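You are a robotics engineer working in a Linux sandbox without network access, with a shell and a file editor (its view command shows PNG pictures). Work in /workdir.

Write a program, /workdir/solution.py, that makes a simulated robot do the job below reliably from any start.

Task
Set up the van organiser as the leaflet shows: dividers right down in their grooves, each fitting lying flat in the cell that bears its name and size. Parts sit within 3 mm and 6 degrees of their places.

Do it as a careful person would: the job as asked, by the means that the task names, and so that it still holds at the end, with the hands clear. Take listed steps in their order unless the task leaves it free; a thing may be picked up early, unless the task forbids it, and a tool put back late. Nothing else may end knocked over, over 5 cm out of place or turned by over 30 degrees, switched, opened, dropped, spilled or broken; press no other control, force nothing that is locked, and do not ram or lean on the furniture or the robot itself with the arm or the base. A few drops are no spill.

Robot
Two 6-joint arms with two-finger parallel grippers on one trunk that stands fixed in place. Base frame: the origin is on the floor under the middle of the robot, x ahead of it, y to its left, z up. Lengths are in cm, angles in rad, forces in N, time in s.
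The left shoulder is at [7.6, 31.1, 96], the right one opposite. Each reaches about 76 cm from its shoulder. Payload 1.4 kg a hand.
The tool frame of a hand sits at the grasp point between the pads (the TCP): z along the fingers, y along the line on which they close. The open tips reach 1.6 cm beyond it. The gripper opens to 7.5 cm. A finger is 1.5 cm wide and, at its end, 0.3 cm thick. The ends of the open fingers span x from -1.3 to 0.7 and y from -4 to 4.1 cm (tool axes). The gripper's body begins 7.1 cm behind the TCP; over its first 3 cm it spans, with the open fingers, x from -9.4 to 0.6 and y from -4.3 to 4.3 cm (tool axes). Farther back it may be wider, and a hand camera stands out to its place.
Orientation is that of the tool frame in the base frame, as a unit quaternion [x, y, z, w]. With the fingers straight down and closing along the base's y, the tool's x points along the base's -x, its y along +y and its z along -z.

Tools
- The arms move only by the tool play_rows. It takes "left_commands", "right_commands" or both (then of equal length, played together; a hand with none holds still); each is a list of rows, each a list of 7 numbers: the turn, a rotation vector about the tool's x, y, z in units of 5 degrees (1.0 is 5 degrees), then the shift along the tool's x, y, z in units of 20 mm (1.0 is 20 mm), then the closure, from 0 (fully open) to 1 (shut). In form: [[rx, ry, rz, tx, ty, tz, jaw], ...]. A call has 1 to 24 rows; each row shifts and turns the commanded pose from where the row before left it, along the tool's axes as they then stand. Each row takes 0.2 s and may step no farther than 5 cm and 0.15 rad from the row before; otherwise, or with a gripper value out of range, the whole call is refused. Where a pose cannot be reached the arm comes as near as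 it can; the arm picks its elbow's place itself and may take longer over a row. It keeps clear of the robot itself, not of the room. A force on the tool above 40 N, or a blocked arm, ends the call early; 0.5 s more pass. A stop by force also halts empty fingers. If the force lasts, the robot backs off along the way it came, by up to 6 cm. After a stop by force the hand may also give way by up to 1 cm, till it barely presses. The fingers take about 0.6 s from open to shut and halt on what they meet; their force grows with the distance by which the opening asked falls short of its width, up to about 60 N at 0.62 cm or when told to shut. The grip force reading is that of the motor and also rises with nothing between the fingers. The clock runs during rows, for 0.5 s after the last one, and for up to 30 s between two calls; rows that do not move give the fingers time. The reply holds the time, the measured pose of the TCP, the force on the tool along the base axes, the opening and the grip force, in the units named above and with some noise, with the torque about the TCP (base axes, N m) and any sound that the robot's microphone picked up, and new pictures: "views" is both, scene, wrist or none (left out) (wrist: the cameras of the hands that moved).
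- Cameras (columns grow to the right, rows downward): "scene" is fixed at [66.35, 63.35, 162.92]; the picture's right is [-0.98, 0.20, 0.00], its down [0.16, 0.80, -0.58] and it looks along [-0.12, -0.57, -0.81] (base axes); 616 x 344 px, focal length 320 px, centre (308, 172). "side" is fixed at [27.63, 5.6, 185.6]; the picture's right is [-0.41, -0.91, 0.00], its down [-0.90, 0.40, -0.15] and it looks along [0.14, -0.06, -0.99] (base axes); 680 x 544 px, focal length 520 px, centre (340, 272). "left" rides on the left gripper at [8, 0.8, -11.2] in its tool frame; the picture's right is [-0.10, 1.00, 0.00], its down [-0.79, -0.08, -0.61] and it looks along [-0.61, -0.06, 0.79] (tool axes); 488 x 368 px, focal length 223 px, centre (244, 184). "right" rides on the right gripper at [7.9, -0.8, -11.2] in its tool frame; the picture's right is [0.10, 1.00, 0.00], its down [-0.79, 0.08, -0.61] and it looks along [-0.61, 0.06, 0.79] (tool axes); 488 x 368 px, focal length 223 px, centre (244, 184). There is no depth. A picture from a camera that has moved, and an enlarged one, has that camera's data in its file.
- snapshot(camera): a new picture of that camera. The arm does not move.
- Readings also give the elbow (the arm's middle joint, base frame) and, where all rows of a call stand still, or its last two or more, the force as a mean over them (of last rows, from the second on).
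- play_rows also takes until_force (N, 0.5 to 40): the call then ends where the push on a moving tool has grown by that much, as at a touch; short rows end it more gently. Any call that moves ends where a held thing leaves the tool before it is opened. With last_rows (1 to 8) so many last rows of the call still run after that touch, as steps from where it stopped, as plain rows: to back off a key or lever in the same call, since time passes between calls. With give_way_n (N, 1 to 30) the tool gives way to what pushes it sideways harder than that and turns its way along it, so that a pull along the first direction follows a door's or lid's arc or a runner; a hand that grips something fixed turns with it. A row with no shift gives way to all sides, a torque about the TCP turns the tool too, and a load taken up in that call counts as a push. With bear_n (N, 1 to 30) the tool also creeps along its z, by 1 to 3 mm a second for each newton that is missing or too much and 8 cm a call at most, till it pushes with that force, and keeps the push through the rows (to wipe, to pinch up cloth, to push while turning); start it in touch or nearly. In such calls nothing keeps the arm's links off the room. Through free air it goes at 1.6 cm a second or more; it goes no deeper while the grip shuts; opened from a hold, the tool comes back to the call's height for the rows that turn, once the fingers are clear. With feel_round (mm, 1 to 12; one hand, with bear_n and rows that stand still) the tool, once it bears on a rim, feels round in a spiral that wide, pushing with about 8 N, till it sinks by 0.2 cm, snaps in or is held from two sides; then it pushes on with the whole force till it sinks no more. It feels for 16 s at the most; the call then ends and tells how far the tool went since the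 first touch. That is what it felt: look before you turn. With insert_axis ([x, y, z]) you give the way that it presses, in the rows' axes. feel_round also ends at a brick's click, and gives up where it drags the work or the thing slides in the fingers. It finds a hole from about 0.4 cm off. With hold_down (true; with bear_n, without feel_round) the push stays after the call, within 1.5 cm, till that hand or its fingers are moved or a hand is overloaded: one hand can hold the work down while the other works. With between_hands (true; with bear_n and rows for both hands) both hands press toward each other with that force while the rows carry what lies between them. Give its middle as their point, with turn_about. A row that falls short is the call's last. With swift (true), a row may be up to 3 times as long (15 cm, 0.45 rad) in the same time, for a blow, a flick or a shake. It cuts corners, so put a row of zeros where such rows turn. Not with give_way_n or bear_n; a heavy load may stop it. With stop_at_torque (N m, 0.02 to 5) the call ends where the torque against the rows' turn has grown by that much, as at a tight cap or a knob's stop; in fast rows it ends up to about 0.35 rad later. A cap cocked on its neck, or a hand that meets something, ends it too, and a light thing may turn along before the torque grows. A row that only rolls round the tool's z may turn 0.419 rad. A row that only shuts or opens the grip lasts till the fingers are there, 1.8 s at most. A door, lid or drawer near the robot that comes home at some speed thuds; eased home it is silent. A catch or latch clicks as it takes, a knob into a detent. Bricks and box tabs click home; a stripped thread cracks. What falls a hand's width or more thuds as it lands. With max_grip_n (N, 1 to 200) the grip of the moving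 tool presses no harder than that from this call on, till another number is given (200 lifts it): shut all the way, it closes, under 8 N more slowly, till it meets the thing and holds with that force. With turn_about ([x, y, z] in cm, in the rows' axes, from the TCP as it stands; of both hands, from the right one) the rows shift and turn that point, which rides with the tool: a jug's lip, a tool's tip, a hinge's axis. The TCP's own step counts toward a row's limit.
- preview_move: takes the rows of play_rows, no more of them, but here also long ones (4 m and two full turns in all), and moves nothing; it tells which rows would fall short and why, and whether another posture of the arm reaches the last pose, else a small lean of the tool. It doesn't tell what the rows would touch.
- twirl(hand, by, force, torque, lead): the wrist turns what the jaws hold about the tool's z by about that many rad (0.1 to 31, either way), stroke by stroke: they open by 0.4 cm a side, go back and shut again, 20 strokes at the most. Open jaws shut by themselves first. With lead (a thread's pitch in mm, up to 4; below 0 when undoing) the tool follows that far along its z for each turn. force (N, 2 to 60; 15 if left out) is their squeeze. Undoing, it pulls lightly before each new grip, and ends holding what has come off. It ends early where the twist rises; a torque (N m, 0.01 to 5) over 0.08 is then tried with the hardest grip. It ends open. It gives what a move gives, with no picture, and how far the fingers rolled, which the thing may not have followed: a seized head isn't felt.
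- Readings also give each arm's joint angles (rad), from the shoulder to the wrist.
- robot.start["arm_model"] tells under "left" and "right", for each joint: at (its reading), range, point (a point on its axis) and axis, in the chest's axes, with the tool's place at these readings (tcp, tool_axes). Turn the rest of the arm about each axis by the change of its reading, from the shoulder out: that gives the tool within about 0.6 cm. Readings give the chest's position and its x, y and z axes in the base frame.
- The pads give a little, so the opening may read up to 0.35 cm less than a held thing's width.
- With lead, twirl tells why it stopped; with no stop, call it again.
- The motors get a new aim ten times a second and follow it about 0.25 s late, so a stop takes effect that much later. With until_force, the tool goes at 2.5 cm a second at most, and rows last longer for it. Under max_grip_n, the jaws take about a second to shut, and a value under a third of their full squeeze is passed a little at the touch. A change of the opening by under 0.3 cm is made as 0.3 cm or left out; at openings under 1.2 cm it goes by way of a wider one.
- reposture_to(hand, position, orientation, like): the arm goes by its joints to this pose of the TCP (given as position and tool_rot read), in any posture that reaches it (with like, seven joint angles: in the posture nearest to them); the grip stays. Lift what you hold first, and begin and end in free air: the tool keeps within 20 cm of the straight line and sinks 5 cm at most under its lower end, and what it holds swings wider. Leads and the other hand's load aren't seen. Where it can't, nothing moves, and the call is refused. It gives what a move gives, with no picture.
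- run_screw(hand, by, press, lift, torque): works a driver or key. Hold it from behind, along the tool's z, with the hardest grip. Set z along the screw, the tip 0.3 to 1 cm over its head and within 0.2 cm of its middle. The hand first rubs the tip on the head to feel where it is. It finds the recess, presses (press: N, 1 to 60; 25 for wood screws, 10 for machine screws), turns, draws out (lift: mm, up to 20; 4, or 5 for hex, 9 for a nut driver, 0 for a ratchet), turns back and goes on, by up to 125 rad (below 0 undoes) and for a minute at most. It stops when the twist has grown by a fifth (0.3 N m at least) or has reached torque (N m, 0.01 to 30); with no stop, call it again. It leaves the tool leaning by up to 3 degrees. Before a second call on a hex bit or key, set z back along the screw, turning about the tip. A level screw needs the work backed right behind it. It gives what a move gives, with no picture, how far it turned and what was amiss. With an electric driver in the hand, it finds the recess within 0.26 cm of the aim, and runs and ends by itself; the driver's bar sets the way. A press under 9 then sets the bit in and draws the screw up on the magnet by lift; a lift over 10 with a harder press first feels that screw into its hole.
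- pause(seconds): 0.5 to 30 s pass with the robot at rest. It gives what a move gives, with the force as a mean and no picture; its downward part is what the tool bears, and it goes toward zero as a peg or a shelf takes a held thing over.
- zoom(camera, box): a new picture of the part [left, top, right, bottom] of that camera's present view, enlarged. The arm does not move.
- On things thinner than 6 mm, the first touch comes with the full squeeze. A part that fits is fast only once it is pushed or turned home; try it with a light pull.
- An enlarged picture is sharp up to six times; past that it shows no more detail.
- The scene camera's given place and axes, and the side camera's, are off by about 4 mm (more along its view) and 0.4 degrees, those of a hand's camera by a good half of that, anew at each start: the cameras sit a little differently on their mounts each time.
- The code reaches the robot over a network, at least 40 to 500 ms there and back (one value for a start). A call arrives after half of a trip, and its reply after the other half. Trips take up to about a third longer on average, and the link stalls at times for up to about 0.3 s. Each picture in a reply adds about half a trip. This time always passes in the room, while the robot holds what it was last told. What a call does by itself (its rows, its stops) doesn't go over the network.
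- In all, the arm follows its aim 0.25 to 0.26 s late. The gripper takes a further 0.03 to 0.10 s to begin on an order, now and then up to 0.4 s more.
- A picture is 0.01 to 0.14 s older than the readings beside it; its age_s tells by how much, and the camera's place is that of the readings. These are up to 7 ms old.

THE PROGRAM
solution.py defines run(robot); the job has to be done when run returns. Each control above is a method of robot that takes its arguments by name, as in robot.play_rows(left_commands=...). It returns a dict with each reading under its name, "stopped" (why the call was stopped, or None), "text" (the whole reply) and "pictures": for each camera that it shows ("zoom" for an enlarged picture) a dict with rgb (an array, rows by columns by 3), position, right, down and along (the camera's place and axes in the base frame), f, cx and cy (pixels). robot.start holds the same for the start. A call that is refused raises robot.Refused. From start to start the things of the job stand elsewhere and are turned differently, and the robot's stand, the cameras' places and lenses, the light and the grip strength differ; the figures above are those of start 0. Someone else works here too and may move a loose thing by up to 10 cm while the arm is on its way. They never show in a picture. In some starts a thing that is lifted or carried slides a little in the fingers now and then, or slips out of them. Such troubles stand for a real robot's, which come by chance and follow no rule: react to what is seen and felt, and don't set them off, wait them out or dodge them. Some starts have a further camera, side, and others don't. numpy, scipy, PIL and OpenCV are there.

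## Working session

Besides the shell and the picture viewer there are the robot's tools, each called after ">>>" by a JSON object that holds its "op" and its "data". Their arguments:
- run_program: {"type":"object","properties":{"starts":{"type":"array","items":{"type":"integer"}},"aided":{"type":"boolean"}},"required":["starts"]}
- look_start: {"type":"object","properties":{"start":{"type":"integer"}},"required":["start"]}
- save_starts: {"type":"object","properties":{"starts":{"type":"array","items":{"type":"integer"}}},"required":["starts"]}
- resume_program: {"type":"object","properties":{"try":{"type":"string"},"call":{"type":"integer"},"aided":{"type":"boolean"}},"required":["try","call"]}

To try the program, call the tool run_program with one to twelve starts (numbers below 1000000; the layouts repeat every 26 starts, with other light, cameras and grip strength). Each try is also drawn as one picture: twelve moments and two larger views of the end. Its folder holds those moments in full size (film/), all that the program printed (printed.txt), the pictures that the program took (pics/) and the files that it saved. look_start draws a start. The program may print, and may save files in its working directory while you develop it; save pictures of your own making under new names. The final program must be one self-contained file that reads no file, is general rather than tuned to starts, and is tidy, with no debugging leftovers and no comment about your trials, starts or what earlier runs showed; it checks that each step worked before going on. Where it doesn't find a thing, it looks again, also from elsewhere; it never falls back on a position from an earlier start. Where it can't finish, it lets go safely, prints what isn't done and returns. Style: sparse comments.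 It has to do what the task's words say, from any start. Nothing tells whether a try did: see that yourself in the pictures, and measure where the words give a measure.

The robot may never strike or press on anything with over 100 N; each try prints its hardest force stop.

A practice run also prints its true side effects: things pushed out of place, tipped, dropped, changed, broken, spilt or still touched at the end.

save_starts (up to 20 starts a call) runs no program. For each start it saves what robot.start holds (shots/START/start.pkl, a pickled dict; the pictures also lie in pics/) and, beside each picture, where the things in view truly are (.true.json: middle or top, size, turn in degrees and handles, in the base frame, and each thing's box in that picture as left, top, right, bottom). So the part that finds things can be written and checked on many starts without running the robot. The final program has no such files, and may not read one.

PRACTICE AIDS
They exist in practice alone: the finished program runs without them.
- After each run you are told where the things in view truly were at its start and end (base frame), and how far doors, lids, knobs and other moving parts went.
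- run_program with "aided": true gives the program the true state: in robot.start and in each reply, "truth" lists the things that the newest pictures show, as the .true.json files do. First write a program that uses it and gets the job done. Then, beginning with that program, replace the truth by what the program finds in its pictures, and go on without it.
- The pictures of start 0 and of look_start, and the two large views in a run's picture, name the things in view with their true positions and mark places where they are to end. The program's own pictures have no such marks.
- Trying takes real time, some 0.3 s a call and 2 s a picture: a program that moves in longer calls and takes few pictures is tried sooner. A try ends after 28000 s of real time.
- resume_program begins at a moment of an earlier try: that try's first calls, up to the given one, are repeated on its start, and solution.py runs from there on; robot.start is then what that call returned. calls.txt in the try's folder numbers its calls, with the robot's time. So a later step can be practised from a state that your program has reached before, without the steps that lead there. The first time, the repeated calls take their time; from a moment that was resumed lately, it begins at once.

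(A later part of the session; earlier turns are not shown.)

```bash
cd /workdir && ls && wc -l src/*.py && cat src/b_things.py
```

```text
dev
pics
runs
shots
solution.py
src
start0
view
   154 src/a_base.py
   334 src/b_things.py
   266 src/c_arm.py
   287 src/d_view.py
    17 src/dbgtool.py
   337 src/e_find.py
   183 src/f_plan.py
   284 src/g_look.py
   350 src/h_job.py
  2212 total
from a_base import *  #DEV

# ---------------------------------------------------------------- the things and the hand

HALF_X, HALF_Y, RIM, FLOOR, ROW = 10.24, 18.28, 3.98, 0.4, 5.05
WALLS = np.array([[[-10.25, -18.3, 0], [-9.95, 18.3, 4]], [[9.95, -18.3, 0], [10.25, 18.3, 4]],
                  [[-0.15, -18.3, 0], [0.15, 18.3, 4]],
                  [[-10.25, 18, 0], [10.25, 18.3, 4]], [[-10.25, -18.3, 0], [10.25, -18, 4]]])
RIBS = np.array([[[x, y - 0.4, 0], [x + 0.45, y + 0.4, 3.9]] for x in (-9.95, -0.6, 0.15, 9.5) for y in range(-12, 13, 3)])
BOARD = np.array([[-17, -42.5, -9], [15, 42.5, 0]])
TABLE = np.array([[-21.3, -56, -9], [60, 90, -1.2]])
BENCH = np.array([[-21.3, -56], [45, 50]])
NEIGHBOURS = np.array([[5.5, 47.5, -2], [60, 90, 5]])
CHOCKS = np.array([[[x - 0.2, y, -1], [x + 0.2, y + 3, 0.5]] for x, y in ((6.5, 35), (8.5, 35), (-10.6, -38), (-12.9, -38))])
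TRUNK = np.array([[-40, -40, 0], [18, 40, 98]])  # with the room that the arms keep from it, in the base frame
RACK_X, RACK_Y = -8.5, 23 + 3.4 * np.arange(6)
RAILS = np.array([[[RACK_X - 3, y + d - 0.25, -1], [RACK_X + 3, y + d + 0.25, 1.2]] for y in RACK_Y for d in (-0.4, 0.4)])
WORK_AREA = np.array([55, 0, 73.2])  # the middle of the bench's top, in the base frame

# Cells of the far row as y and half width of the printed outline; the near row is its mirror image.
CELLS = {'cross': (12, 5.26), 'tee': (1.5, 3.775), 'elbow': (-7.5, 3.775), 'coupling': (-15, 2.312)}
GROOVES, SPARE_GROOVES = {1: (-12, -3, 6), -1: (-6, 3, 12)}, (9, 6, 0, -3, -9)

# A finger in the tool's frame, level by level: z, least x, most x, thickness.
FINGER = np.array([[1.6, -0.6, 0.65, 0.3], [0.75, -1.3, 0.7, 0.4], [-0.3, -2.1, 0.75, 0.55], [-1.5, -3.3, 0.8, 0.85],
                   [-2.9, -4.6, 0.85, 1.4], [-4.2, -6.3, 0.9, 2.05], [-5.3, -9.6, 0.95, 2.5], [-6.8, -9.6, 1.0, 2.5]])
HAND_BOXES = [(-2.1, 0.75, 0.55, -0.3, 1.6), (-4.6, 0.85, 1.4, -2.9, -0.3), (-9.6, 1.0, 2.5, -7, -2.9)]
BODY_BOXES = [[[-9.8, -4.8, -25], [1, 4.8, -6.6]], [[1, -2.2, -13.4], [9.6, 2.2, -10]]]
PLAY = 0.8  # the least by which the fingers open wider than a part


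def finger_corners(width, side):
    return np.array([[[x, side * (width / 2 + y), z] for x in (x0, x1) for y in (0, thick)]
                     for z, x0, x1, thick in FINGER])


def shut_hand():
    """Balls that fill the hand, as x, y, z, radius and the side of the finger that they belong to."""
    balls = [(8.1, 0, -11.5, 1.4, 0), (5.5, 0, -12, 1.0, 0), (3.7, 0, -12, 1.0, 0), (1.5, 0, -12, 1.4, 0)]
    balls += [(-4.4, 0, z, r, 0) for z, r in ((-10.5, 3.4), (-13.5, 3.6), (-17, 4.2), (-21, 4.5))]
    balls += [(x, y, -7.7, 1.3, 0) for x in np.linspace(-8.5, -0.3, 5) for y in np.linspace(-3.5, 3.5, 4)]
    for z in (1.45, 0.95, 0.4, -0.2, -0.8, -1.5, -2.2, -2.9, -3.7, -4.6, -5.6):
        x0, x1, thick = (np.interp(-z, -FINGER[:, 0], FINGER[:, k]) for k in (1, 2, 3))
        for x in np.linspace(x0 + thick / 2, x1 - thick / 2, int((x1 - x0) / (0.3 + 0.6 * thick)) + 1):
            balls += [(x, side * thick / 2, z, thick / 2, side) for side in (1, -1)]
    return np.array(balls)


SHUT_HAND = shut_hand()


def hand_balls(width, side=0):
    balls = SHUT_HAND[:, :4] + np.multiply.outer(np.minimum(width, 7.5) / 2, np.outer(SHUT_HAND[:, 4], (0, 1, 0, 0)))
    balls[..., 0, 1] = 0.8 * side
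    return balls


class Solid:
    """A box, or a cylinder along its x."""

    def __init__(self, pose, half, cylinder=False):
        self.pose, self.half, self.cylinder = pose, np.array(half, float), cylinder
        self.bounds = pose[:3, 3] + np.outer((-1, 1), np.abs(pose[:3, :3]) @ self.half)

    @staticmethod
    def upright(box):
        box = np.array(box, float)
        return Solid(frame(p=box.mean(0)), (box[1] - box[0]) / 2)

    def placed(self, T):
        return Solid(T @ self.pose, self.half, self.cylinder)

    def distance(self, points):
        d = np.abs((points - self.pose[:3, 3]) @ self.pose[:3, :3])
        d = np.c_[d[:, 0], np.hypot(d[:, 1], d[:, 2])] - self.half[:2] if self.cylinder else d - self.half
        return norm(np.maximum(d, 0), axis=1) + np.minimum(d.max(1), 0)

    def outline(self):
        """Points whose hull is the solid."""
        if self.cylinder:
            a = np.arange(16) * np.pi / 8
            points = np.c_[np.repeat([-1, 1], 16), np.tile(np.cos(a), 2), np.tile(np.sin(a), 2)]
        else:
            points = np.array(list(itertools.product((-1, 1), repeat=3)))
        return apply(self.pose, points * self.half)


TRAY = [Solid.upright(box) for box in (*WALLS, *RIBS, [[-10, -18, 0], [10, 18, FLOOR]])]


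def clearance(solids, poses, balls, enough=2.0):
    """The least distance between the solids and the balls, for each pose of the balls."""
    points = apply(poses, balls[..., :3])
    shape = points.shape[:2]
    points, radius = points.reshape(-1, 3), np.broadcast_to(balls[..., 3], shape).ravel()
    least = np.full(len(points), enough, float)
    low, high = (points - (radius + enough)[:, None]).T.copy(), (points + (radius + enough)[:, None]).T.copy()
    span = low.min(1, initial=np.inf), high.max(1, initial=-np.inf)
    for solid in solids:
        (x0, y0, _), (x1, y1, top) = solid.bounds
        if (solid.bounds[1] > span[0]).all() and (solid.bounds[0] < span[1]).all():
            near = np.nonzero((low[2] < top) & (low[0] < x1) & (high[0] > x0) & (low[1] < y1) & (high[1] > y0))[0]
            least[near] = np.minimum(least[near], solid.distance(points[near]) - radius[near])
    return least.reshape(shape).min(1)


def hand_clearance(solids, tools, widths, side=0, enough=2.0):
    """The same for the hand, at each of many poses and openings."""
    batches = [np.s_[i:i + 1000] for i in range(0, len(tools), 1000)]
    return np.concatenate([[]] + [clearance(solids, tools[i], hand_balls(widths[i], side), enough) for i in batches])


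def ray_meets(solids, points, way, steps):
    probes = (points[:, None] + steps[:, None] * way[:, None]).reshape(-1, 3)
    return np.min([s.distance(probes) for s in solids], 0).reshape(len(points), len(steps)).min(1) < -0.02


class Grasps:
    """Poses of the tool on a part, the way out of each, the width held and a cost.

    skew is the turn that the shutting fingers give the part; genes are the numbers that a grasp was made from.
    """

    def __init__(self, pose, away, width, cost, skew=0.0, genes=None):
        self.pose, self.away, self.width, self.cost, self.skew = pose, away, width, cost, skew + 0 * width
        self.genes = width if genes is None else genes

    @property
    def span(self):
        return self.width / np.cos(self.skew) + 1.6 * np.abs(np.tan(self.skew))

    def __getitem__(self, i):
        return Grasps(*[values[i] for values in vars(self).values()])

    def __add__(self, other):
        return Grasps(*map(np.concatenate, zip(vars(self).values(), vars(other).values())))


def tool_turn(yaw, pitch, roll=0.0):
    return rot(np.multiply.outer(roll, EX)) @ rot(np.multiply.outer(yaw, EZ)) @ rot(np.multiply.outer(pitch, -EY)) @ DOWN


def grid(*axes):
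    return np.array(list(itertools.product(*axes)), float).T


class Part:
    """What is known of a part, and what has been tried with it."""

    def __init__(self, target):
        self.target, self.pose = target, None
        self.last = None  # where it was before it went missing
        self.eyes = []  # from where it has been looked at
        self.failed = []  # hands and grasps that did not work
        self.detours = 0  # how often in a row it was set down short of its target
        self.hemmed_in = False


class Fitting(Part):
    """A press fitting. Its origin is where its arms meet; they lie in its xy plane."""

    ARMS = {'cross': (0, 90, 180, 270), 'tee': (0, 90, 270), 'elbow': (0, 270), 'coupling': (0, 180)}
    PROOF = 0.5  # the least share of agreement with a picture that counts as having found it
    RING = {'cross': 2.285, 'tee': 2.085, 'elbow': 2.04, 'coupling': 1.135}  # how far out a sleeve's dark line lies
    # Ranges of a grasp's genes: which arm, which way round, whether by the ends, pitch, roll, distance from the end, depth,
    # skew, and the shift aside by which a finger wedges a coupling off a wall.
    PLAIN = np.array([[0, 0, 0, -0.6, -0.62, 0.55, 0.2, 0, 0], [0.999, 1, 1, 1.36, 0.62, 1.9, 0.8, 0, 0]])
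    BOLD = np.array([[0, 0, 0, -0.6, -0.62, 0.55, 0.15, -0.9, -0.9], [0.999, 1, 1, 1.36, 0.62, 2.1, 0.8, 0.9, 0.9]])

    def __init__(self, kind, size):
        self.kind, self.size, self.name = kind, size, f'{kind} {size}'
        self.radius, self.waist, length = (1.298, 1.13, 1.667) if size == 22 else (0.965, 0.85, 1.512)
        self.ring = self.RING[kind]
        self.sleeve = self.ring - 0.66, self.ring + length
        self.reach = self.sleeve[1] + 0.15
        self.arms = rot(np.outer(rad(self.ARMS[kind]), EZ))
        tips = self.arms[:, :, 0] * self.reach
        self.middle = (np.maximum(tips.max(0), self.radius) + np.minimum(tips.min(0), -self.radius)) / 2
        self.balls = np.array([[*(s * arm[:, 0]), self.radius + 0.1] for arm in self.arms
                               for s in np.linspace(0.3, self.reach - 0.6, 4)])
        self.points = np.array([arm @ (s, y * self.waist, z * self.waist) for arm in self.arms
                                for s in np.linspace(0.6, self.reach - 0.2, 5) for y, z in ((1, 0), (0, 1), (-1, 0), (0, -1))])
        self.turns = frame(self.arms if kind == 'cross' else self.arms[:1])
        if kind == 'coupling':
            self.turns = frame(np.array([arm @ rot(EX * a) for arm in self.arms for a in rad((0, -22.5, 22.5))]))
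        row = 1 if size == 22 else -1
        super().__init__(moved(flat(row * ROW, row * CELLS[kind][0], FLOOR + self.radius), -self.middle))
        self.grasps = self.sample_grasps(np.random.default_rng(0))

    def solids(self, pose):
        solids = []
        for arm in self.arms:
            start = 0.3 if self.kind == 'elbow' else 0
            for a, b, r in ((self.sleeve[0] - 0.12, self.sleeve[1], self.radius), (start, self.reach, self.waist)):
                solids.append(Solid(pose @ frame(arm, arm[:, 0] * (a + b) / 2), ((b - a) / 2, r, r), True))
        if self.kind == 'elbow':
            solids.append(Solid(pose @ flat(0.25, -0.25, 0, rad(45)), (0.6, self.waist, self.waist), True))
        return solids

    def edges(self, pose, eye):
        """Visible edge points, with direction, outward side and kind: 0 outline, 1 step, 2 dark line."""
        rows = []
        (inner, outer), r = self.sleeve, self.radius
        for arm in pose[:3, :3] @ self.arms:
            axis, origin = arm[:, 0], pose[:3, 3]
            across = (eye - origin) - dot(eye - origin, axis) * axis
            front, side = unit(across), unit(np.cross(axis, across))
            limb = np.arccos(min(0.9, r / norm(across)))
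            for s, a in itertools.product(np.linspace(inner + 0.25, outer - 0.15, 8), (limb, -limb)):
                n = front * np.cos(a) + side * np.sin(a)
                rows.append(np.r_[origin + s * axis + r * n, axis, n, 0])
            open_end = dot(eye - origin - outer * axis, axis) > 0
            for a in np.linspace(-np.pi, np.pi, 30, endpoint=False):
                n, along = front * np.cos(a) + side * np.sin(a), side * np.cos(a) - front * np.sin(a)
                facing = abs(a) < limb
                if facing or open_end:
                    rows.append(np.r_[origin + outer * axis + r * n, along, axis + 0.3 * n * (not facing), facing and open_end])
                if abs(a) < limb - 0.3:
                    rows.append(np.r_[origin + self.ring * axis + r * n, along, axis, 2])
        rows = np.array(rows)
        solids, way = self.solids(pose), unit(eye - rows[:, :3])
        hidden = ray_meets(solids, rows[:, :3], way, np.arange(0.3, 8, 0.4))
        backed = ray_meets(solids, rows[:, :3] + 0.2 * rows[:, 6:9], -way, np.arange(-0.4, 8, 0.4))
        rows[(rows[:, 9] == 0) & backed, 9] = 1
        rows = rows[~hidden]
        return rows[:, :3], rows[:, 3:6], rows[:, 6:9], rows[:, 9]

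    @staticmethod
    def colour(view):
        return view.grey

    def upright(self, pose):
        """The same place, by the fitting's symmetry with its z pointing up."""
        if self.kind != 'coupling':
            axis = unit(np.array([1.0, -(self.kind == 'elbow'), 0]))
            return pose @ frame(rot(axis * np.pi * (pose[2, 2] < 0)))
        x, y = pose[:3, 0], unit(np.cross(EZ, pose[:3, 0]))
        return frame(np.c_[x, y, np.cross(x, y)], pose[:3, 3])

    def sample_grasps(self, rng, count=9000, bold=False):
        genes = rng.uniform(*(self.BOLD if bold else self.PLAIN), (count, 9))
        genes[:, 4] = rng.normal(0, 0.25, count)
        genes[:, 7:] *= rng.integers(2, size=(count, 2))
        return self.make_grasps(genes)

    def make_grasps(self, genes):
        """Across a sleeve or, for some, along an arm from its end to the end or the back opposite."""
        genes = genes.clip(*self.BOLD)
        which, flip, end, pitch, roll, back, depth, skew, aside = genes.T.copy()
        k, end = (which * len(self.arms)).astype(int), (end < 0.25) & (self.kind != 'cross')
        roll[end], skew[end], aside[end | (self.kind != 'coupling')] = 0.35 * roll[end], 0, 0
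        arms = self.arms[np.where(end & (self.kind != 'elbow'), 0, k)]
        behind = self.reach if self.kind == 'coupling' else self.waist
        point = arms[:, :, 0] * np.where(end, (self.reach - behind) / 2, self.reach - back)[:, None]
        if self.kind == 'elbow':
            point[end] += 0.5 * self.arms[1 - k[end], :, 0]
        width = np.where(end, self.reach + behind, 2 * self.radius)
        cost = np.where(end, 2.5 + 1.5 * (self.kind == 'elbow') + 50 * roll ** 2, 5 * roll ** 2 + 3 * (back - 1.3) ** 2)
        cost += (pitch - 0.1) ** 2 + 6 * (depth - 0.65) ** 2 + 7 * skew ** 2 + 4 * aside ** 2
        cost += 0.15 * norm(point - self.arms[:, :, 0].mean(0) * self.reach * 0.55, axis=1)
        arms = arms @ rot(np.outer(skew + end * np.pi / 2, EZ))
        R, away = arms @ tool_turn(np.pi * flip.round(), pitch, roll), (arms @ rot(np.outer(roll, EX)))[:, :, 2]
        depth += (width / 2 - self.radius) * np.abs(np.sin(roll)) - 0.5 * np.abs(np.sin(pitch))
        grasps = Grasps(frame(R, point - away * depth[:, None] - 1.5 * R[:, :, 2]), away, width, cost, skew, genes)
        room = hand_clearance(self.solids(np.eye(4)), grasps.pose, grasps.span + PLAY)
        grasps.cost += 2 * np.exp(-np.maximum(room, 0) / 0.12)
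        grasps.pose = moved(grasps.pose, aside[:, None] * R[:, :, 1])
        return grasps[room > 0.08]


class Divider(Part):
    """A plate along its x, upright when its z is. Its two lower corners are bevelled."""

    HALF = np.array([4.85, 0.1, 1.8])
    PROOF = 0.6
    name, kind = 'divider', 'divider'
    middle = np.zeros(3)
    turns = frame(rot([[0, 0, 0], [0, 0, np.pi]]))
    balls = np.array([[x, 0, z, 0.5] for x in np.linspace(-4.5, 4.5, 9) for z in (-1.4, 0, 1.4)])
    points = grid(np.linspace(-4.65, 4.65, 10), [0], np.linspace(-1.6, 1.6, 4)).T

    def __init__(self, target):
        super().__init__(target)
        self.grasps = self.by_faces(0, np.arange(-3, 3.1, 1), np.arange(-10, 51, 4))
        self.makeshift = self.by_edges()
        for side in range(4):
            self.makeshift += self.by_faces(side, (-3, -2, 2, 3) if side % 2 == 0 else (-0.8, 0, 0.8), np.arange(-50, 51, 10))

    def by_faces(self, side, places, pitches):
        """Grasps over one edge; side 0 is the top."""
        flip, pitch, x = grid((0, np.pi), rad(pitches), places)
        R, turn = tool_turn(flip, pitch), frame(rot(EY * side * np.pi / 2))
        tip = np.c_[x, 0 * x, 0 * x + self.HALF[0 if side % 2 else 2] - 1.25]
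        cost = (pitch - 0.15) ** 2 + 0.06 * x ** 2
        return Grasps(turn @ frame(R, tip - 1.6 * R[:, :, 2]), np.tile(turn[:3, 2], (len(x), 1)), 0 * x + 0.2, cost)

    def by_edges(self):
        """Grasps with the very tips on the two long edges, for a plate that lies on its face."""
        face, flip, pitch, x = grid((1, -1), (0, np.pi), rad(np.arange(-30, 46, 5)), np.arange(-3.5, 3.6, 0.5))
        R, turn = tool_turn(flip, pitch), frame(rot(np.outer(face, EX) * np.pi / 2))
        tip = np.c_[x, 0 * x, 0.05 + 0.62 * np.abs(np.sin(pitch))]
        cost = 1 + 8 * pitch ** 2 + 0.4 * (np.abs(x) - 1.8) ** 2
        return Grasps(turn @ frame(R, tip - 1.6 * R[:, :, 2]), turn[:, :3, 2], 0 * x + 2 * self.HALF[2], cost)

    def solids(self, pose):
        return [Solid(pose, self.HALF)]

    def edges(self, pose, eye):
        """Points of the outline (kind 0) and of the corners between lit faces (1), with direction and outward side."""
        rows, local = [], apply(inv(pose), eye[None])[0]
        for k, a, b in itertools.product(range(3), (1, -1), (1, -1)):
            along, u, v = np.roll(np.eye(3), -k, 0) * [[1], [a], [b]]
            facing = [local @ n > abs(n) @ self.HALF for n in (u, v)]
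            if any(facing) and (k == 1 or not all(facing)):
                for s in np.linspace(-1, 1, (14, 2, 5)[k]) * (0.88, 0.4, 0.72)[k]:
                    rows.append(np.r_[(s * along + u + v) * self.HALF, along, u + v * (not all(facing)), all(facing)])
        rows, R = np.array(rows), pose[:3, :3]
        return apply(pose, rows[:, :3]), rows[:, 3:6] @ R.T, rows[:, 6:9] @ R.T, rows[:, 9]

    @staticmethod
    def colour(view):
        return view.yellow

    @staticmethod
    def upright(pose):
        return pose @ frame(rot(EX * np.pi * (pose[2, 2] < -0.9)))


def groove(row, y):
    return flat(row * ROW, y, FLOOR + Divider.HALF[2])


SEATS = np.array([groove(row, y) @ turn for row in (1, -1) for y in range(-12, 13, 3) for turn in Divider.turns])
```

```bash
cd /workdir && cat src/f_plan.py
```

```text
from b_things import *  #DEV

# ---------------------------------------------------------------- planning

LIFT = 5.0


def grasp_costs(arm, grasps, pose, solids, spare=0.05, overlap=0.0):
    """The cost of each grasp on a part at this pose; infinite where the hand can't be there."""
    tools = pose @ grasps.pose
    back = moved(tools, 2.0 * grasps.away @ pose[:3, :3].T)
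    q = arm.joints(tools)
    room, cost = joint_room(q), np.full(len(tools), np.inf)
    ok = np.nonzero(room > spare)[0]
    if len(ok):
        lifted = arm.joints(moved(tools[ok], EZ * (LIFT + 0.5)))
        room[ok], q[ok] = np.minimum(room[ok], joint_room(lifted)), np.minimum(q[ok], lifted)
        ok, free = ok[room[ok] > spare], np.ones(len(tools))
        for poses, play in ((tools, PLAY), (back, PLAY), (tools, PLAY / 4)):
            free[ok] = np.minimum(free[ok], hand_clearance(solids, poses[ok], grasps.span[ok] + play, arm.side, 1.0))
            ok = ok[free[ok] > -overlap]
        cost[ok] = 5 * np.exp(-free[ok] / 0.2) + 3 * np.exp(-room[ok] / 0.09) + 5 * stretch(q[ok]) ** 0.6
    return cost


class Move:
    def __init__(self, cost=np.inf, arm=None, grasp=None, place=None, detour=False):
        self.cost, self.arm, self.grasp, self.place, self.detour = cost, arm, grasp, place, detour


def cheapest(cost, count):
    best = np.argsort(cost)[:count]
    return best[np.isfinite(np.take(cost, best))]


def wariness(part, arm, grasps):
    """The grasps' own cost, raised for those like any that has failed."""
    return grasps.cost + sum(4 * np.exp(-norm(grasps.pose[:, :3, :3] - pose[:3, :3], axis=(1, 2)) / 0.4)
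                             for failed, pose in part.failed if failed is arm)


def beside_other_hand(part, arm, other):
    """The cost of each grasp for the room that it leaves to a hand that holds the part out."""
    g, cost = part.grasps, 0
    for back in (0, 3) * bool(other.load):
        room = clearance(other.solids(), part.pose @ moved(g.pose, back * g.away), hand_balls(2.2, arm.side))
        cost = cost + np.where(room > 0.1, 2 * np.exp(-np.abs(room) / 0.5), np.inf)
    return cost


def near_edge(part, poses):
    """About 1 for a part so near the bench's edge that it might go over if it fell."""
    return np.exp((BENCH[0, 0] + 7 - apply(poses, part.middle[None])[..., 0, 0]) / 2.5)


def plan_move(arms, part, target, solids, stages, direct):
    """The next move of a part: to its target if one grasp will do, else to the best of the stages on the way."""
    g, first, last = part.grasps, {}, {}
    for arm, other in itertools.permutations(arms):
        pick = np.inf if arm.load else beside_other_hand(part, arm, other) + grasp_costs(arm, g, part.pose, solids)
        first[arm], last[arm] = (wariness(part, arm, g) + cost for cost in (pick, grasp_costs(arm, g, target, solids)))
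    best = Move()
    for arm, turn in itertools.product(arms * direct, part.turns):
        i = cheapest(first[arm], 8000 // len(part.turns))
        cost = first[arm][i] + grasp_costs(arm, g[i], target @ turn, solids)
        if len(i) and cost.min() < best.cost:
            best = Move(cost.min(), arm, g[i[cost.argmin()]], target @ turn)
    picks = {arm: varied(g, first[arm]) for arm in arms}
    puts = {arm: varied(g, last[arm]) for arm in arms}
    if best.cost < 4.5 or (direct and not any(map(len, puts.values()))):
        return best
    for stage in stages:
        def options(choice, costs):
            for arm, turn in itertools.product(arms, part.turns):
                i = choice[arm]
                if len(i):
                    cost = costs[arm][i] + grasp_costs(arm, g[i], stage @ turn, solids)
                    yield Move(cost.min(), arm, g[i[cost.argmin()]], stage @ turn, True)

        move = min(options(picks, first), key=lambda m: m.cost, default=Move())
        move.cost += 1 + 2.5 * part.detours + 2 * near_edge(part, stage)
        if move.cost + 1 < best.cost:
            move.cost += min([30] + [m.cost for m in options(puts, last)])
            best = min(best, move, key=lambda m: m.cost)
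    return best


def add_grasps(arms, part, solids, rng):
    """More grasps for a fitting that is hard to get at, bred from the best of many."""
    g = part.sample_grasps(rng, 40000, bold=True)
    for step in 0.1 * 0.7 ** np.arange(7):
        cost = g.cost + np.min([grasp_costs(arm, g, part.pose, solids, -0.15, 0.5) for arm in arms], 0)
        best = g[varied(g, cost)]
        if len(best.cost):
            part.grasps += best
            genes = np.repeat(best.genes, 100, 0)
            g = best + part.make_grasps(genes + rng.normal(0, step, genes.shape) * (part.BOLD[1] - part.BOLD[0]))


def varied(grasps, cost, count=40):
    """Cheap grasps that differ from one another."""
    chosen, cost = [], cost.copy()
    while len(chosen) < count and np.isfinite(cost.min()):
        i = cost.argmin()
        chosen.append(i)
        unlike = norm(grasps.pose[:, :3, :3] - grasps.pose[i, :3, :3], axis=(1, 2))
        cost += 1.5 * np.exp(-unlike / 0.4)
        cost[i] = np.inf
    return np.array(chosen, int)


def free_places(part, solids, arms, tray, rng, count=70):
    """Places where a fitting can lie for a while, those that both hands reach well first."""
    x, y = grid(np.arange(-14.5, 8, 1.0), np.arange(-38, 39, 1.0))
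    outside = (np.abs(x) > HALF_X + 2) | (np.abs(y) > HALF_Y + 2)
    spots = np.c_[x, y, 0 * x][outside]
    cells = apply(tray, np.array([[-ROW, -y, FLOOR] for y, _ in CELLS.values()]))
    spots = np.r_[spots[rng.integers(len(spots), size=1500)], np.repeat(cells, 25, 0)]
    R = rot(np.outer(rng.integers(24, size=len(spots)) * np.pi / 12, EZ))
    poses = frame(R, spots + EZ * part.radius - R @ part.middle)
    standing = [s for s in solids if s.bounds[1, 2] > FLOOR + 0.05]
    room = clearance(standing, poses, part.balls)
    poses = poses[(room > 0.6) & (poses[:, 0, 3] > BOARD[0, 0] + (6 if part.kind == 'coupling' else 1.8))]
    far = np.max([norm(poses[:, :2, 3] - arm.shoulder[:2], axis=1) for arm in arms], 0)
    near = np.min([norm(poses[:, :2, 3] - arm.shoulder[:2], axis=1) for arm in arms], 0)
    cost = np.where(np.arange(len(far)) % 3, far, near + 15) + 6 * near_edge(part, poses) + rng.normal(0, 4, len(far))
    return poses[cheapest(cost, count)]


def plan_handover(giver, taker, solids, rng, count=6000):
    """Joints at which one hand holds a divider upright in the air, within easy reach of the other."""
    yaw, tilt = rng.normal(0, 0.5, count) + np.pi * rng.integers(2, size=count), rng.normal(0, 0.25, count)
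    R = rot(np.outer(yaw, EZ)) @ rot(np.outer(tilt, EX))
    poses = frame(R, rng.uniform((-13, -22, 11), (2, 22, 19), (count, 3)))
    tools = poses @ inv(giver.grip)
    q = giver.joints(tools)
    reach = np.max([joint_room(taker.joints(poses @ frame(tool_turn(flip, 0.25), 5 * EZ))) for flip in (0, np.pi)], 0)
    cost = 4 * np.exp(-joint_room(q) / 0.2) + 4 * np.exp(-reach / 0.2) + 4 * tilt ** 2 + 0.08 * poses[:, 2, 3]
    cost += 2 * giver.side * tools[:, 1, 2]
    ok = cheapest(np.where(np.minimum(joint_room(q), reach) > 0.1, cost, np.inf), 500)
    ok = ok[clearance(solids, tools[ok], hand_balls(7.5, giver.side), 3.0) > 2.5] if len(ok) else ok
    return q[ok[0]] if len(ok) else None


def viewpoint(arm, point, distance, solids, unlike=(), side_wanted=EZ):
    """Joints from which the camera looks at a point, if possible from another side than the eyes in unlike."""
    slant, side, roll, ahead = grid(rad(np.arange(4, 62, 8)), rad(np.arange(0, 360, 30)), rad(np.arange(0, 360, 20)),
                                    (0.25, 0.42))
    way = np.c_[np.sin(slant) * np.cos(side), np.sin(slant) * np.sin(side), np.cos(slant)]
    R = rot(np.cross(EZ, way) * (slant / np.sin(slant))[:, None]) @ rot(np.outer(roll, EZ)) @ DOWN
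    tools = frame(R @ rot(np.outer(-ahead, EX)), point + distance * way) @ inv(arm.model.mount)
    q = arm.joints(tools)
    cost = 6 * (1 - way @ side_wanted) + 0.1 * norm(q - arm.q, axis=1) + 0.6 * (1 + tools[:, 2, 2]) - ahead + 0.1 * q[:, 5] ** 2
    cost += 8 * stretch(q) + sum(1.5 * np.exp(-(norm(way - unit(eye - point), axis=1) / 0.4) ** 2) for eye in unlike)
    ok = cheapest(np.where(joint_room(q) > 0.08, cost, np.inf), 900)
    ok = ok[clearance(solids, tools[ok], hand_balls(7.5, arm.side), 3.0) > 2.9] if len(ok) else ok
    return q[ok[0]] if len(ok) else None


def route(arm, goal, solids):
    """Joint poses by way of which the hand and its load get to the goal, with the more room the farther from the ends."""
    def spare(stops):
        path = arm.model.tool(np.vstack([np.linspace(a, b, 40) for a, b in zip([arm.q, *stops], stops)]))
        room = clearance(solids, path, arm.balls(), 2.5)
        way = np.r_[0, np.cumsum(norm(np.diff(path[:, :3, 3], axis=0), axis=1))]
        wanted = np.minimum(room[0] + 0.12 * way, room[-1] + 0.12 * (way[-1] - way)).clip(None, 2.5) - 0.25
        return (room - wanted).min() - 9 * (room.min() < min(room[0] - 0.25, room[-1] - 0.25, 0.3))

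    best = spare([goal]), [goal]
    tools = arm.model.tool(np.array([arm.q, goal]))
    for up, back in ((3, 0), (6, 0), (4, 6), (8, 6), (10, 0), (10, 12), (5, 14), (14, 8)):
        if best[0] > 0:
            break
        inward = unit((arm.shoulder - tools[:, :3, 3]) * [1, 1, 0])
        via = np.clip(bent(arm.joints(moved(tools, EZ * up + back * inward))), LIMITS[:, 0] + 0.08, LIMITS[:, 1] - 0.08)
        for stops in ([via[0], goal], [via[1], goal], [*via, goal]):
            least = spare(stops)
            if least > min(best[0] + 0.05, 0) and best[0] <= 0:
                best = least, stops
    if best[0] < -0.3: dbg('TIGHT route', best[0], tools[:, :3, 3].ravel())  #DBG
    if best[0] < -9:
        raise Trouble('no free way for the hand')
    return best[1]
```

```bash
cd /workdir && cat src/h_job.py
```

```text
from g_look import *  #DEV

# ---------------------------------------------------------------- the job

PATIENCE = 7000  # seconds


class Job(Bench):
    def opening(self, arm, tool, away, width, part):
        """As wide as the fingers can open here with room to spare."""
        tools = moved(tool, np.outer((0, 1, 2), away))
        rooms = [clearance(self.solids(part), tools, hand_balls(width + play, arm.side), 0.3).min() + 0.01 * play
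                 for play in (PLAY, 1.4, 2.0)]
        return min(7.5, width + (PLAY, 1.4, 2.0)[np.argmax(rooms)])

    def home_in(self, arm, part, edgewise):
        """Corrects the pose of a part that the hand is about to take."""
        view, others = self.look_closely(arm, part), self.solids(part)
        if part.kind == 'divider':
            pose, share = fit_part(part, part.pose, [view], others, YELLOW, FACE_ON if edgewise else EDGE_ON)
        else:
            pose, share = best_fit(fit_part(part, part.pose, [view], others, s, NUDGED) for s in (FINE, ROUGH[2:] + FINE))
        note('home', view, part, pose, share, others)  #DBG
        if share < part.PROOF - 0.1:
            raise Trouble(f'the {part.name} has gone')
        self.correct(part, pose)

    def pick(self, part, move):
        arm, grasp, planned = move.arm, move.grasp, part.pose
        tips = apply(grasp.pose, 1.2 * EZ[None])
        edgewise = part.kind == 'divider' and grasp.width > 1

        def stance(back, up=0):
            """The planned grasp, following the part's place and heading but not its slant."""
            turn = rot(EZ * rotvec(part.pose[:3, :3] @ planned[:3, :3].T)[2]) @ planned[:3, :3]
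            R = turn @ grasp.pose[:3, :3]
            return frame(R, apply(part.pose, tips)[0] - 1.2 * R[:, 2] + back * turn @ grasp.away + up * EZ)

        self.use(arm)
        width = self.opening(arm, stance(0), planned[:3, :3] @ grasp.away, grasp.span, part)
        arm.closure = 1 - width / 7.5
        self.travel(arm, arm.joints(stance(2.5, 2.5)))
        for back in (2.5, 0):
            self.home_in(arm, part, edgewise)
            room = clearance(self.solids(part), stance(0)[None], hand_balls(width, arm.side))[0]
            if room < -0.2 or gap(planned, part.pose)[1] > 0.15 or joint_room(arm.joints(stance(0))) < 0.01:
                raise Trouble(f'the {part.name} lies differently')
            arm.line(stance(back), 0.7)
            arm.settle(stance(back), EZ, tries=4 if back else 6)
        there = arm.settle(stance(0), EZ, (0.3, 0.3, 0.25, 0.05, 0.05, 0.04), 6)
        dbg('    at', (untwist(inv(stance(0)) @ arm.tool) * [10, 10, 10, 57, 57, 57]).round(1), there, arm.q)  #DBG
        if not there and (np.abs(arm.tool - stance(0))[:3, 3] > (0.8, 0.8, 0.45)).any():
            raise Trouble('the hand met something')
        if edgewise:
            arm.settle(stance(0), EZ, (0.15, 0.15, 0.2, 0.012, 0.012, 0.03), 6)
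            arm.line(stance(-0.7), 0.25, free=False)
            dbg('    pressed', (untwist(inv(stance(0)) @ arm.tool) * [10, 10, 10, 57, 57, 57]).round(1), arm.reply[arm.name + '_wrist_force'])  #DBG
        arm.open_to(0, max_grip_n=25 if edgewise else 200)
        dbg('    shut', arm.width, grasp.width, (untwist(inv(stance(0)) @ arm.tool) * [10, 10, 10, 57, 57, 57]).round(1))  #DBG
        if not max(0.07, grasp.width - 0.5) < arm.width < grasp.width + (0.04 if grasp.width < 3 else 0.3):
            arm.open_to(width)
            raise Trouble(f'the {part.name} was missed')
        grip = inv(arm.tool) @ part.pose @ frame(p=tips[0]) @ flat(0, 0, 0, grasp.skew) @ frame(p=-tips[0])
        arm.take(part, moved(grip, -EY * apply(grip, tips * (part.kind != 'coupling'))[0, 1]))
        giver, low = arm.twin, arm.tool
        if giver.load:
            giver.load = None
            giver.open_to(giver.width + 2)
            giver.line(giver.tool @ flat(0, 0, -5))
            self.use(arm)
        self.rise(arm)
        if part.kind == 'divider' and self.in_tray(planned) and planned[2, 3] < RIM:
            self.look(arm)
            if self.tray_lost:
                arm.line(low, 0.5, free=False)
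                raise Trouble('the divider is stuck in the tray')

    def rise(self, arm):
        """Straight up, till the fingers and what they hold are over the tray's rim."""
        part = arm.load
        lowest = min(s.bounds[0, 2] for s in part.solids(part.pose)) if part else arm.tool[2, 3] - 1.6
        if lowest < FLOOR + LIFT:
            arm.line(moved(arm.tool, EZ * max(1.5, FLOOR + LIFT - lowest)))

    def fit_held(self, arm, views, tries):
        """The first good fit of the held part by ever wider searches, or else the best."""
        part = arm.load
        pose, share, others = part.pose, 0.0, self.solids(part)
        for stages, spread in tries:
            if share < part.PROOF + 0.12:
                fit = fit_part(part, part.pose, views, others, stages, spread, inv(arm.grip) @ flat(0, 0, 1.2))
                pose, share = fit if fit[1] > share + 0.1 else (pose, share)
        for view in views: note('grip', view, part, pose, share, others)  #DBG
        return pose, share

    def check_grip(self, arm):
        """Whether the hand's own camera shows the fitting about where it was in the fingers."""
        part = arm.load
        pose, share = self.fit_held(arm, [self.look_closely(arm, part)], [(FINE, GRIPPED / 2), (FINE, GRIPPED)])
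        if share > part.PROOF:
            arm.take(part, inv(arm.tool) @ pose)
        return share > part.PROOF

    def check_from_side(self, arm):
        """Sees with the other hand how the part sits in the fingers."""
        part = arm.load
        if part.kind == 'divider':
            self.look(arm)
            views, tries = [], [(stages + YELLOW[2:], IN_PLANE) for stages in ([], ROUGH)]
        else:
            views, tries = [self.look_closely(arm, part)], [(FINE, GRIPPED), (ROUGH + FINE, 3 * GRIPPED), (2 * ROUGH + FINE, SWUNG)]
        views.append(self.look_closely(arm.twin, part, guide=False))
        pose, share = self.fit_held(arm, views, tries)
        if share > part.PROOF - 0.1:
            arm.take(part, inv(arm.tool) @ pose)

    def lay(self, arm, part, place, careful):
        def stance(up):
            return moved(place() @ inv(arm.grip), up * EZ)

        arm.line(stance(0.9), 0.7)
        if not self.check_grip(arm) and careful:
            raise Trouble(f'the {part.name} has slid in the fingers')
        arm.line(stance(0.1), 0.5)
        arm.settle(stance(0.04), apply(arm.grip, part.middle[None])[0], (0.06, 0.06, 0.08, 0.03, 0.03, 0.02))
        dbg('    down', (untwist(inv(place()) @ part.pose) * [10, 10, 10, 57, 57, 57]).round(1), arm.reply[arm.name + '_wrist_force'])  #DBG
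        if part.pose[2, 3] > place()[2, 3] + 0.6:
            raise Trouble(f'the {part.name} does not go down')

    def slot(self, arm, part, place):
        """The near corner goes in first and up to its wall, so that the far corner clears the other wall."""
        near = -np.sign(place()[:3, 0] @ self.tray[:3, 0])
        corners = Divider.HALF * [[near, 0, -1], [-near, 0, -1]]

        def stance(depth, shift, lean):
            turn = frame(rot(EY * near * rad(lean)), corners[0] + [near * shift, 0, RIM - FLOOR - depth])
            return place() @ turn @ flat(*-corners[0]) @ inv(arm.grip)

        arm.line(stance(-0.5, -0.2, 5), 0.5)
        self.check_from_side(arm)
        point = apply(arm.grip, corners)[0]
        arm.settle(stance(-0.3, -0.2, 5), point, (0.08, 0.06, 0.15, 0.03, 0.012, 0.012))
        for depth, shift, lean, tries in ((0.4, -0.2, 5, 2), (0.42, 0.12, 5, 2), (1.3, 0.18, 5, 0), (2.3, 0.2, 0, 0)):
            goal = stance(depth, shift, lean)
            arm.line(goal, 0.3, free=False)
            arm.settle(goal, point, (0.12, 0.15, 0.12, 0.04, 0.02, 0.02), tries, limit=1.2)
            arm.settle(goal, point, (0.24, 0.22, 0.35, 0.04, 0.03, 0.02), 3 * (depth < 2), limit=1.2)
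            short = apply(arm.tool, point[None])[0] - apply(goal, point[None])[0]
            dbg('    slot', depth, (short * 10).round(1), (untwist(inv(goal) @ arm.tool)[3:] * 57).round(1), arm.reply[arm.name + '_wrist_force'], truly(self, arm))  #DBG
            if depth < 2 and (short[2] > 0.7 or abs(short[1]) > 0.4):
                raise Trouble('the divider is not in its groove')
        self.check_from_side(arm)
        ends = apply(inv(place()) @ part.pose, corners) - corners
        dbg('    ends', ends.ravel() * 10)  #DBG
        if np.abs(ends[:, 1]).max() > 0.3 or ends[:, 2].max() > 2.6:
            raise Trouble('the divider is not in its groove')

    def stages(self, part, cells=True):
        """Places where a part can wait."""
        if part.kind != 'divider':
            places = free_places(part, self.solids(part), self.arms, self.tray, self.rng)
            elsewhere = norm(places[:, :2, 3] - part.pose[:2, 3], axis=1) > 5 * bool(part.failed)
            return [place for place in places[elsewhere] if cells or not self.in_tray(place)]
        places = self.tray @ np.array([groove(-1, y) for y in SPARE_GROOVES])
        return places[clearance(self.shapes(self.parts, part), places, part.balls) > 0.5]

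    def place_for_grip(self, arm, grasp, places):
        """The best of the places for the held part as it sits in the fingers, or None."""
        part = arm.load
        held = Grasps(inv(arm.grip)[None], grasp.away[None], np.array([grasp.width - 0.4]), 0)
        options = [place @ turn for place in places for turn in part.turns]
        solids = self.solids(part)
        best = cheapest([grasp_costs(arm, held, moved(place, 0.15 * EZ), solids, 0.01)[0] for place in options], 1)
        return options[best[0]] if len(best) else None

    def place(self, part, move):
        """Sets the held part down as planned or, if that won't work, wherever it can wait."""
        arm, spot, tray = move.arm, move.place, move.tray

        def place():
            return self.tray @ inv(tray) @ spot if self.in_tray(spot) else spot

        for attempt in range(7):
            try:
                self.find_tray([arm])
                if attempt > 3 or self.place_for_grip(arm, move.grasp, [place()]) is None:
                    spare = self.place_for_grip(arm, move.grasp, self.stages(part))
                    spot, tray = (spot, tray) if spare is None else (spare, self.tray)
                    self.use(arm)
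                self.travel(arm, arm.joints(moved(place() @ inv(arm.grip), (LIFT + 0.3) * EZ)))
                in_view = part.kind != 'divider' and self.check_grip(arm)
                if part.kind == 'coupling' or not in_view:
                    side = unit(EZ - 1.1 * arm.side * self.tray[:3, 1])
                    self.aim([arm.twin], part.pose[:3, 3] - 1.8 * EZ, (29, 33, 38, 25), side=side)
                    self.check_from_side(arm)
                if self.place_for_grip(arm, move.grasp, [place()]) is None and attempt < 2:
                    raise Trouble(f'the {part.name} has slid in the fingers')
                self.slot(arm, part, place) if part.kind == 'divider' else self.lay(arm, part, place, in_view and attempt < 1)
                break
            except Trouble as trouble:
                dbg('TROUBLE placing', part.name, trouble)  #DBG
                if not arm.holding:
                    raise trouble
                self.rise(arm)
        else:
            raise Trouble(f'the {part.name} could not be set down')
        away = place()[:3, :3] @ move.grasp.away
        arm.load, part.pose = None, place()
        if part.kind != 'divider':
            arm.open_to(arm.width + 0.4, rest=5)  # a gap so small that nothing rolls away
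        arm.open_to(self.opening(arm, arm.tool, away, move.grasp.width, part))
        arm.line(moved(arm.tool, 2.5 * away), 0.7)
        self.rise(arm)

    def let_go(self):
        """Lowers whatever is held till it touches, opens and brings the hands up."""
        for arm in self.arms:
            with contextlib.suppress(Trouble):
                if arm.holding:
                    steps = moved(arm.tool, -np.outer(np.arange(0.25, 25, 0.25), EZ))
                    free = clearance(self.solids(arm.load), steps, arm.balls()) > 0
                    arm.line(steps[free.argmin()], 0.5, free=False)
            with contextlib.suppress(Trouble):
                if arm.load:
                    if not arm.holding:
                        self.lose(arm.load)
                    arm.load = None
                    arm.open_to(arm.width + PLAY)
                self.rise(arm)

    def hold_out(self, part):
        """Takes a fallen divider in any way and holds it upright in the air for the other hand."""
        g, solids = part.makeshift, self.solids(part)
        costs = np.array([wariness(part, arm, g) + grasp_costs(arm, g, part.pose, solids) for arm in self.arms])
        if not np.isfinite(costs.min()):
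            raise Trouble('the hands cannot get at the divider')
        k, i = np.unravel_index(costs.argmin(), costs.shape)
        giver, taker = self.arms[k], self.arms[1 - k]
        dbg('PUT hold out', giver.name, costs.min(), part.pose[:3, 3], part.pose[:3, 1], g[i].width, g[i].pose[:3, 3], g[i].pose[:3, 2])  #DBG
        part.failed.append((giver, g[i].pose))
        self.pick(part, Move(arm=giver, grasp=g[i]))
        q = plan_handover(giver, taker, self.obstacles(giver), self.rng)
        if q is None:
            raise Trouble('the divider cannot be handed over')
        self.travel(giver, q)
        if not self.inspect(part):
            raise Trouble('the divider has slid in the fingers')

    def shift(self, part, direct=True):
        """One pick and place, towards the part's target."""
        def plan():
            return plan_move(self.arms, part, self.tray @ part.target, self.solids(part), self.stages(part, direct), direct)

        move = plan()
        if part.kind == 'divider' and move.arm is None and abs(part.pose[2, 2]) < 0.97:
            self.hold_out(part)
            move = plan()
        elif part.kind != 'divider' and move.cost > 10:
            add_grasps(self.arms, part, self.solids(part), self.rng)
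            move = plan()
        part.hemmed_in = move.arm is None
        if part.hemmed_in:
            raise Trouble(f'the hands cannot get at the {part.name}')
        move.tray = self.tray
        dbg('PUT', part.name, move.arm.name, round(move.cost, 1), 'from', part.pose[:3, 3].round(1), 'to', move.place[:3, 3].round(1), 'w', move.grasp.width, 'skew', round(float(move.grasp.skew), 2), 'gc', round(float(move.grasp.cost), 1), 'z', (part.pose @ move.grasp.pose)[:3, 2], max(a.reply['clock'] for a in self.arms))  #DBG
        part.failed.append((move.arm, move.grasp.pose))
        self.pick(part, move)
        self.place(part, move)
        part.failed.pop()
        part.detours = move.detour * (part.detours + 1)

    def in_the_way(self, part):
        """A stray part that lies in this one's place or, where the hands have no room, beside it or its place."""
        for other in self.parts:
            if other is not part and other.pose is not None and not self.in_place(other):
                at_target, beside = clearance(self.shapes([other]), np.array([self.tray @ part.target, part.pose]), part.balls, 9)
                if at_target < -0.1 or (part.hemmed_in and other.kind != 'divider' and min(at_target, beside) < 4):
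                    part.hemmed_in = False
                    return other
        return None

    def in_place(self, part, share=1.0):
        """Whether a part is within that share of the allowed error."""
        if part.pose is None:
            return False
        targets = self.tray @ part.target @ part.turns
        target = targets[gap(targets, part.pose)[1].argmin()]
        off = apply(inv(target) @ part.pose, part.middle[None])[0] - part.middle
        return norm(off) < 0.3 * share and gap(target, part.pose)[1] < rad(6) * share

    def locate(self, part):
        if self.clock > PATIENCE:
            raise Hopeless('it is taking too long')
        self.find_tray(self.arms)
        return (part.pose is not None and self.inspect(part)) or self.search(part)

    def set_aside(self, part):
        for _ in range(3):
            try:
                return self.locate(part) and self.shift(part, direct=False)
            except Trouble as trouble:
                dbg('TROUBLE', part.name, trouble)  #DBG
                self.let_go()

    def is_done(self, part, share):
        """Whether a part is seen in its place. One that seems only just off gets a second look."""
        return any(self.locate(part) and self.in_place(part, share) for k in range(2) if k == 0 or self.in_place(part, 2.2))

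    def put(self, part, share):
        """Looks and moves by turns till the part is seen in its place. Returns how many moves it began."""
        for moves in range(9):
            try:
                if self.is_done(part, max(share, min(0.9, 0.42 + 0.07 * moves))) or part.pose is None or moves == 8:
                    dbg('DONE', part.name, moves, self.clock)  #DBG
                    break
                other = self.in_the_way(part)
                self.set_aside(other) if other else self.shift(part)
            except Trouble as trouble:
                dbg('TROUBLE', part.name, trouble)  #DBG
                self.let_go()
        return moves

    def work(self):
        self.survey()
        for part in self.fittings:
            with contextlib.suppress(Trouble):
                if part.kind == 'coupling' and self.locate(part) and abs(part.pose[2, 0]) > 0.1:
                    self.set_aside(part)
        for share in (0.66, 0.8, 0.85, 0.9):
            dbg('ROUND')  #DBG
            if not sum(self.put(part, share) for part in self.parts):
                break

    def finish(self):
        self.let_go()
        for arm in self.arms:
            with contextlib.suppress(Trouble):
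                self.park(arm)
        left = [part.name for part in self.parts if not self.in_place(part)]
        print('Not in place: ' + ', '.join(left) if left else 'All dividers and fittings are in place.')


def run(robot):
    job = Job(robot)
    try:
        job.work()
    except Exception as trouble:
        import traceback; dbg('CRASH', traceback.format_exc())  #DBG
        print(f'Stopped: {trouble}.')
    job.finish()
```

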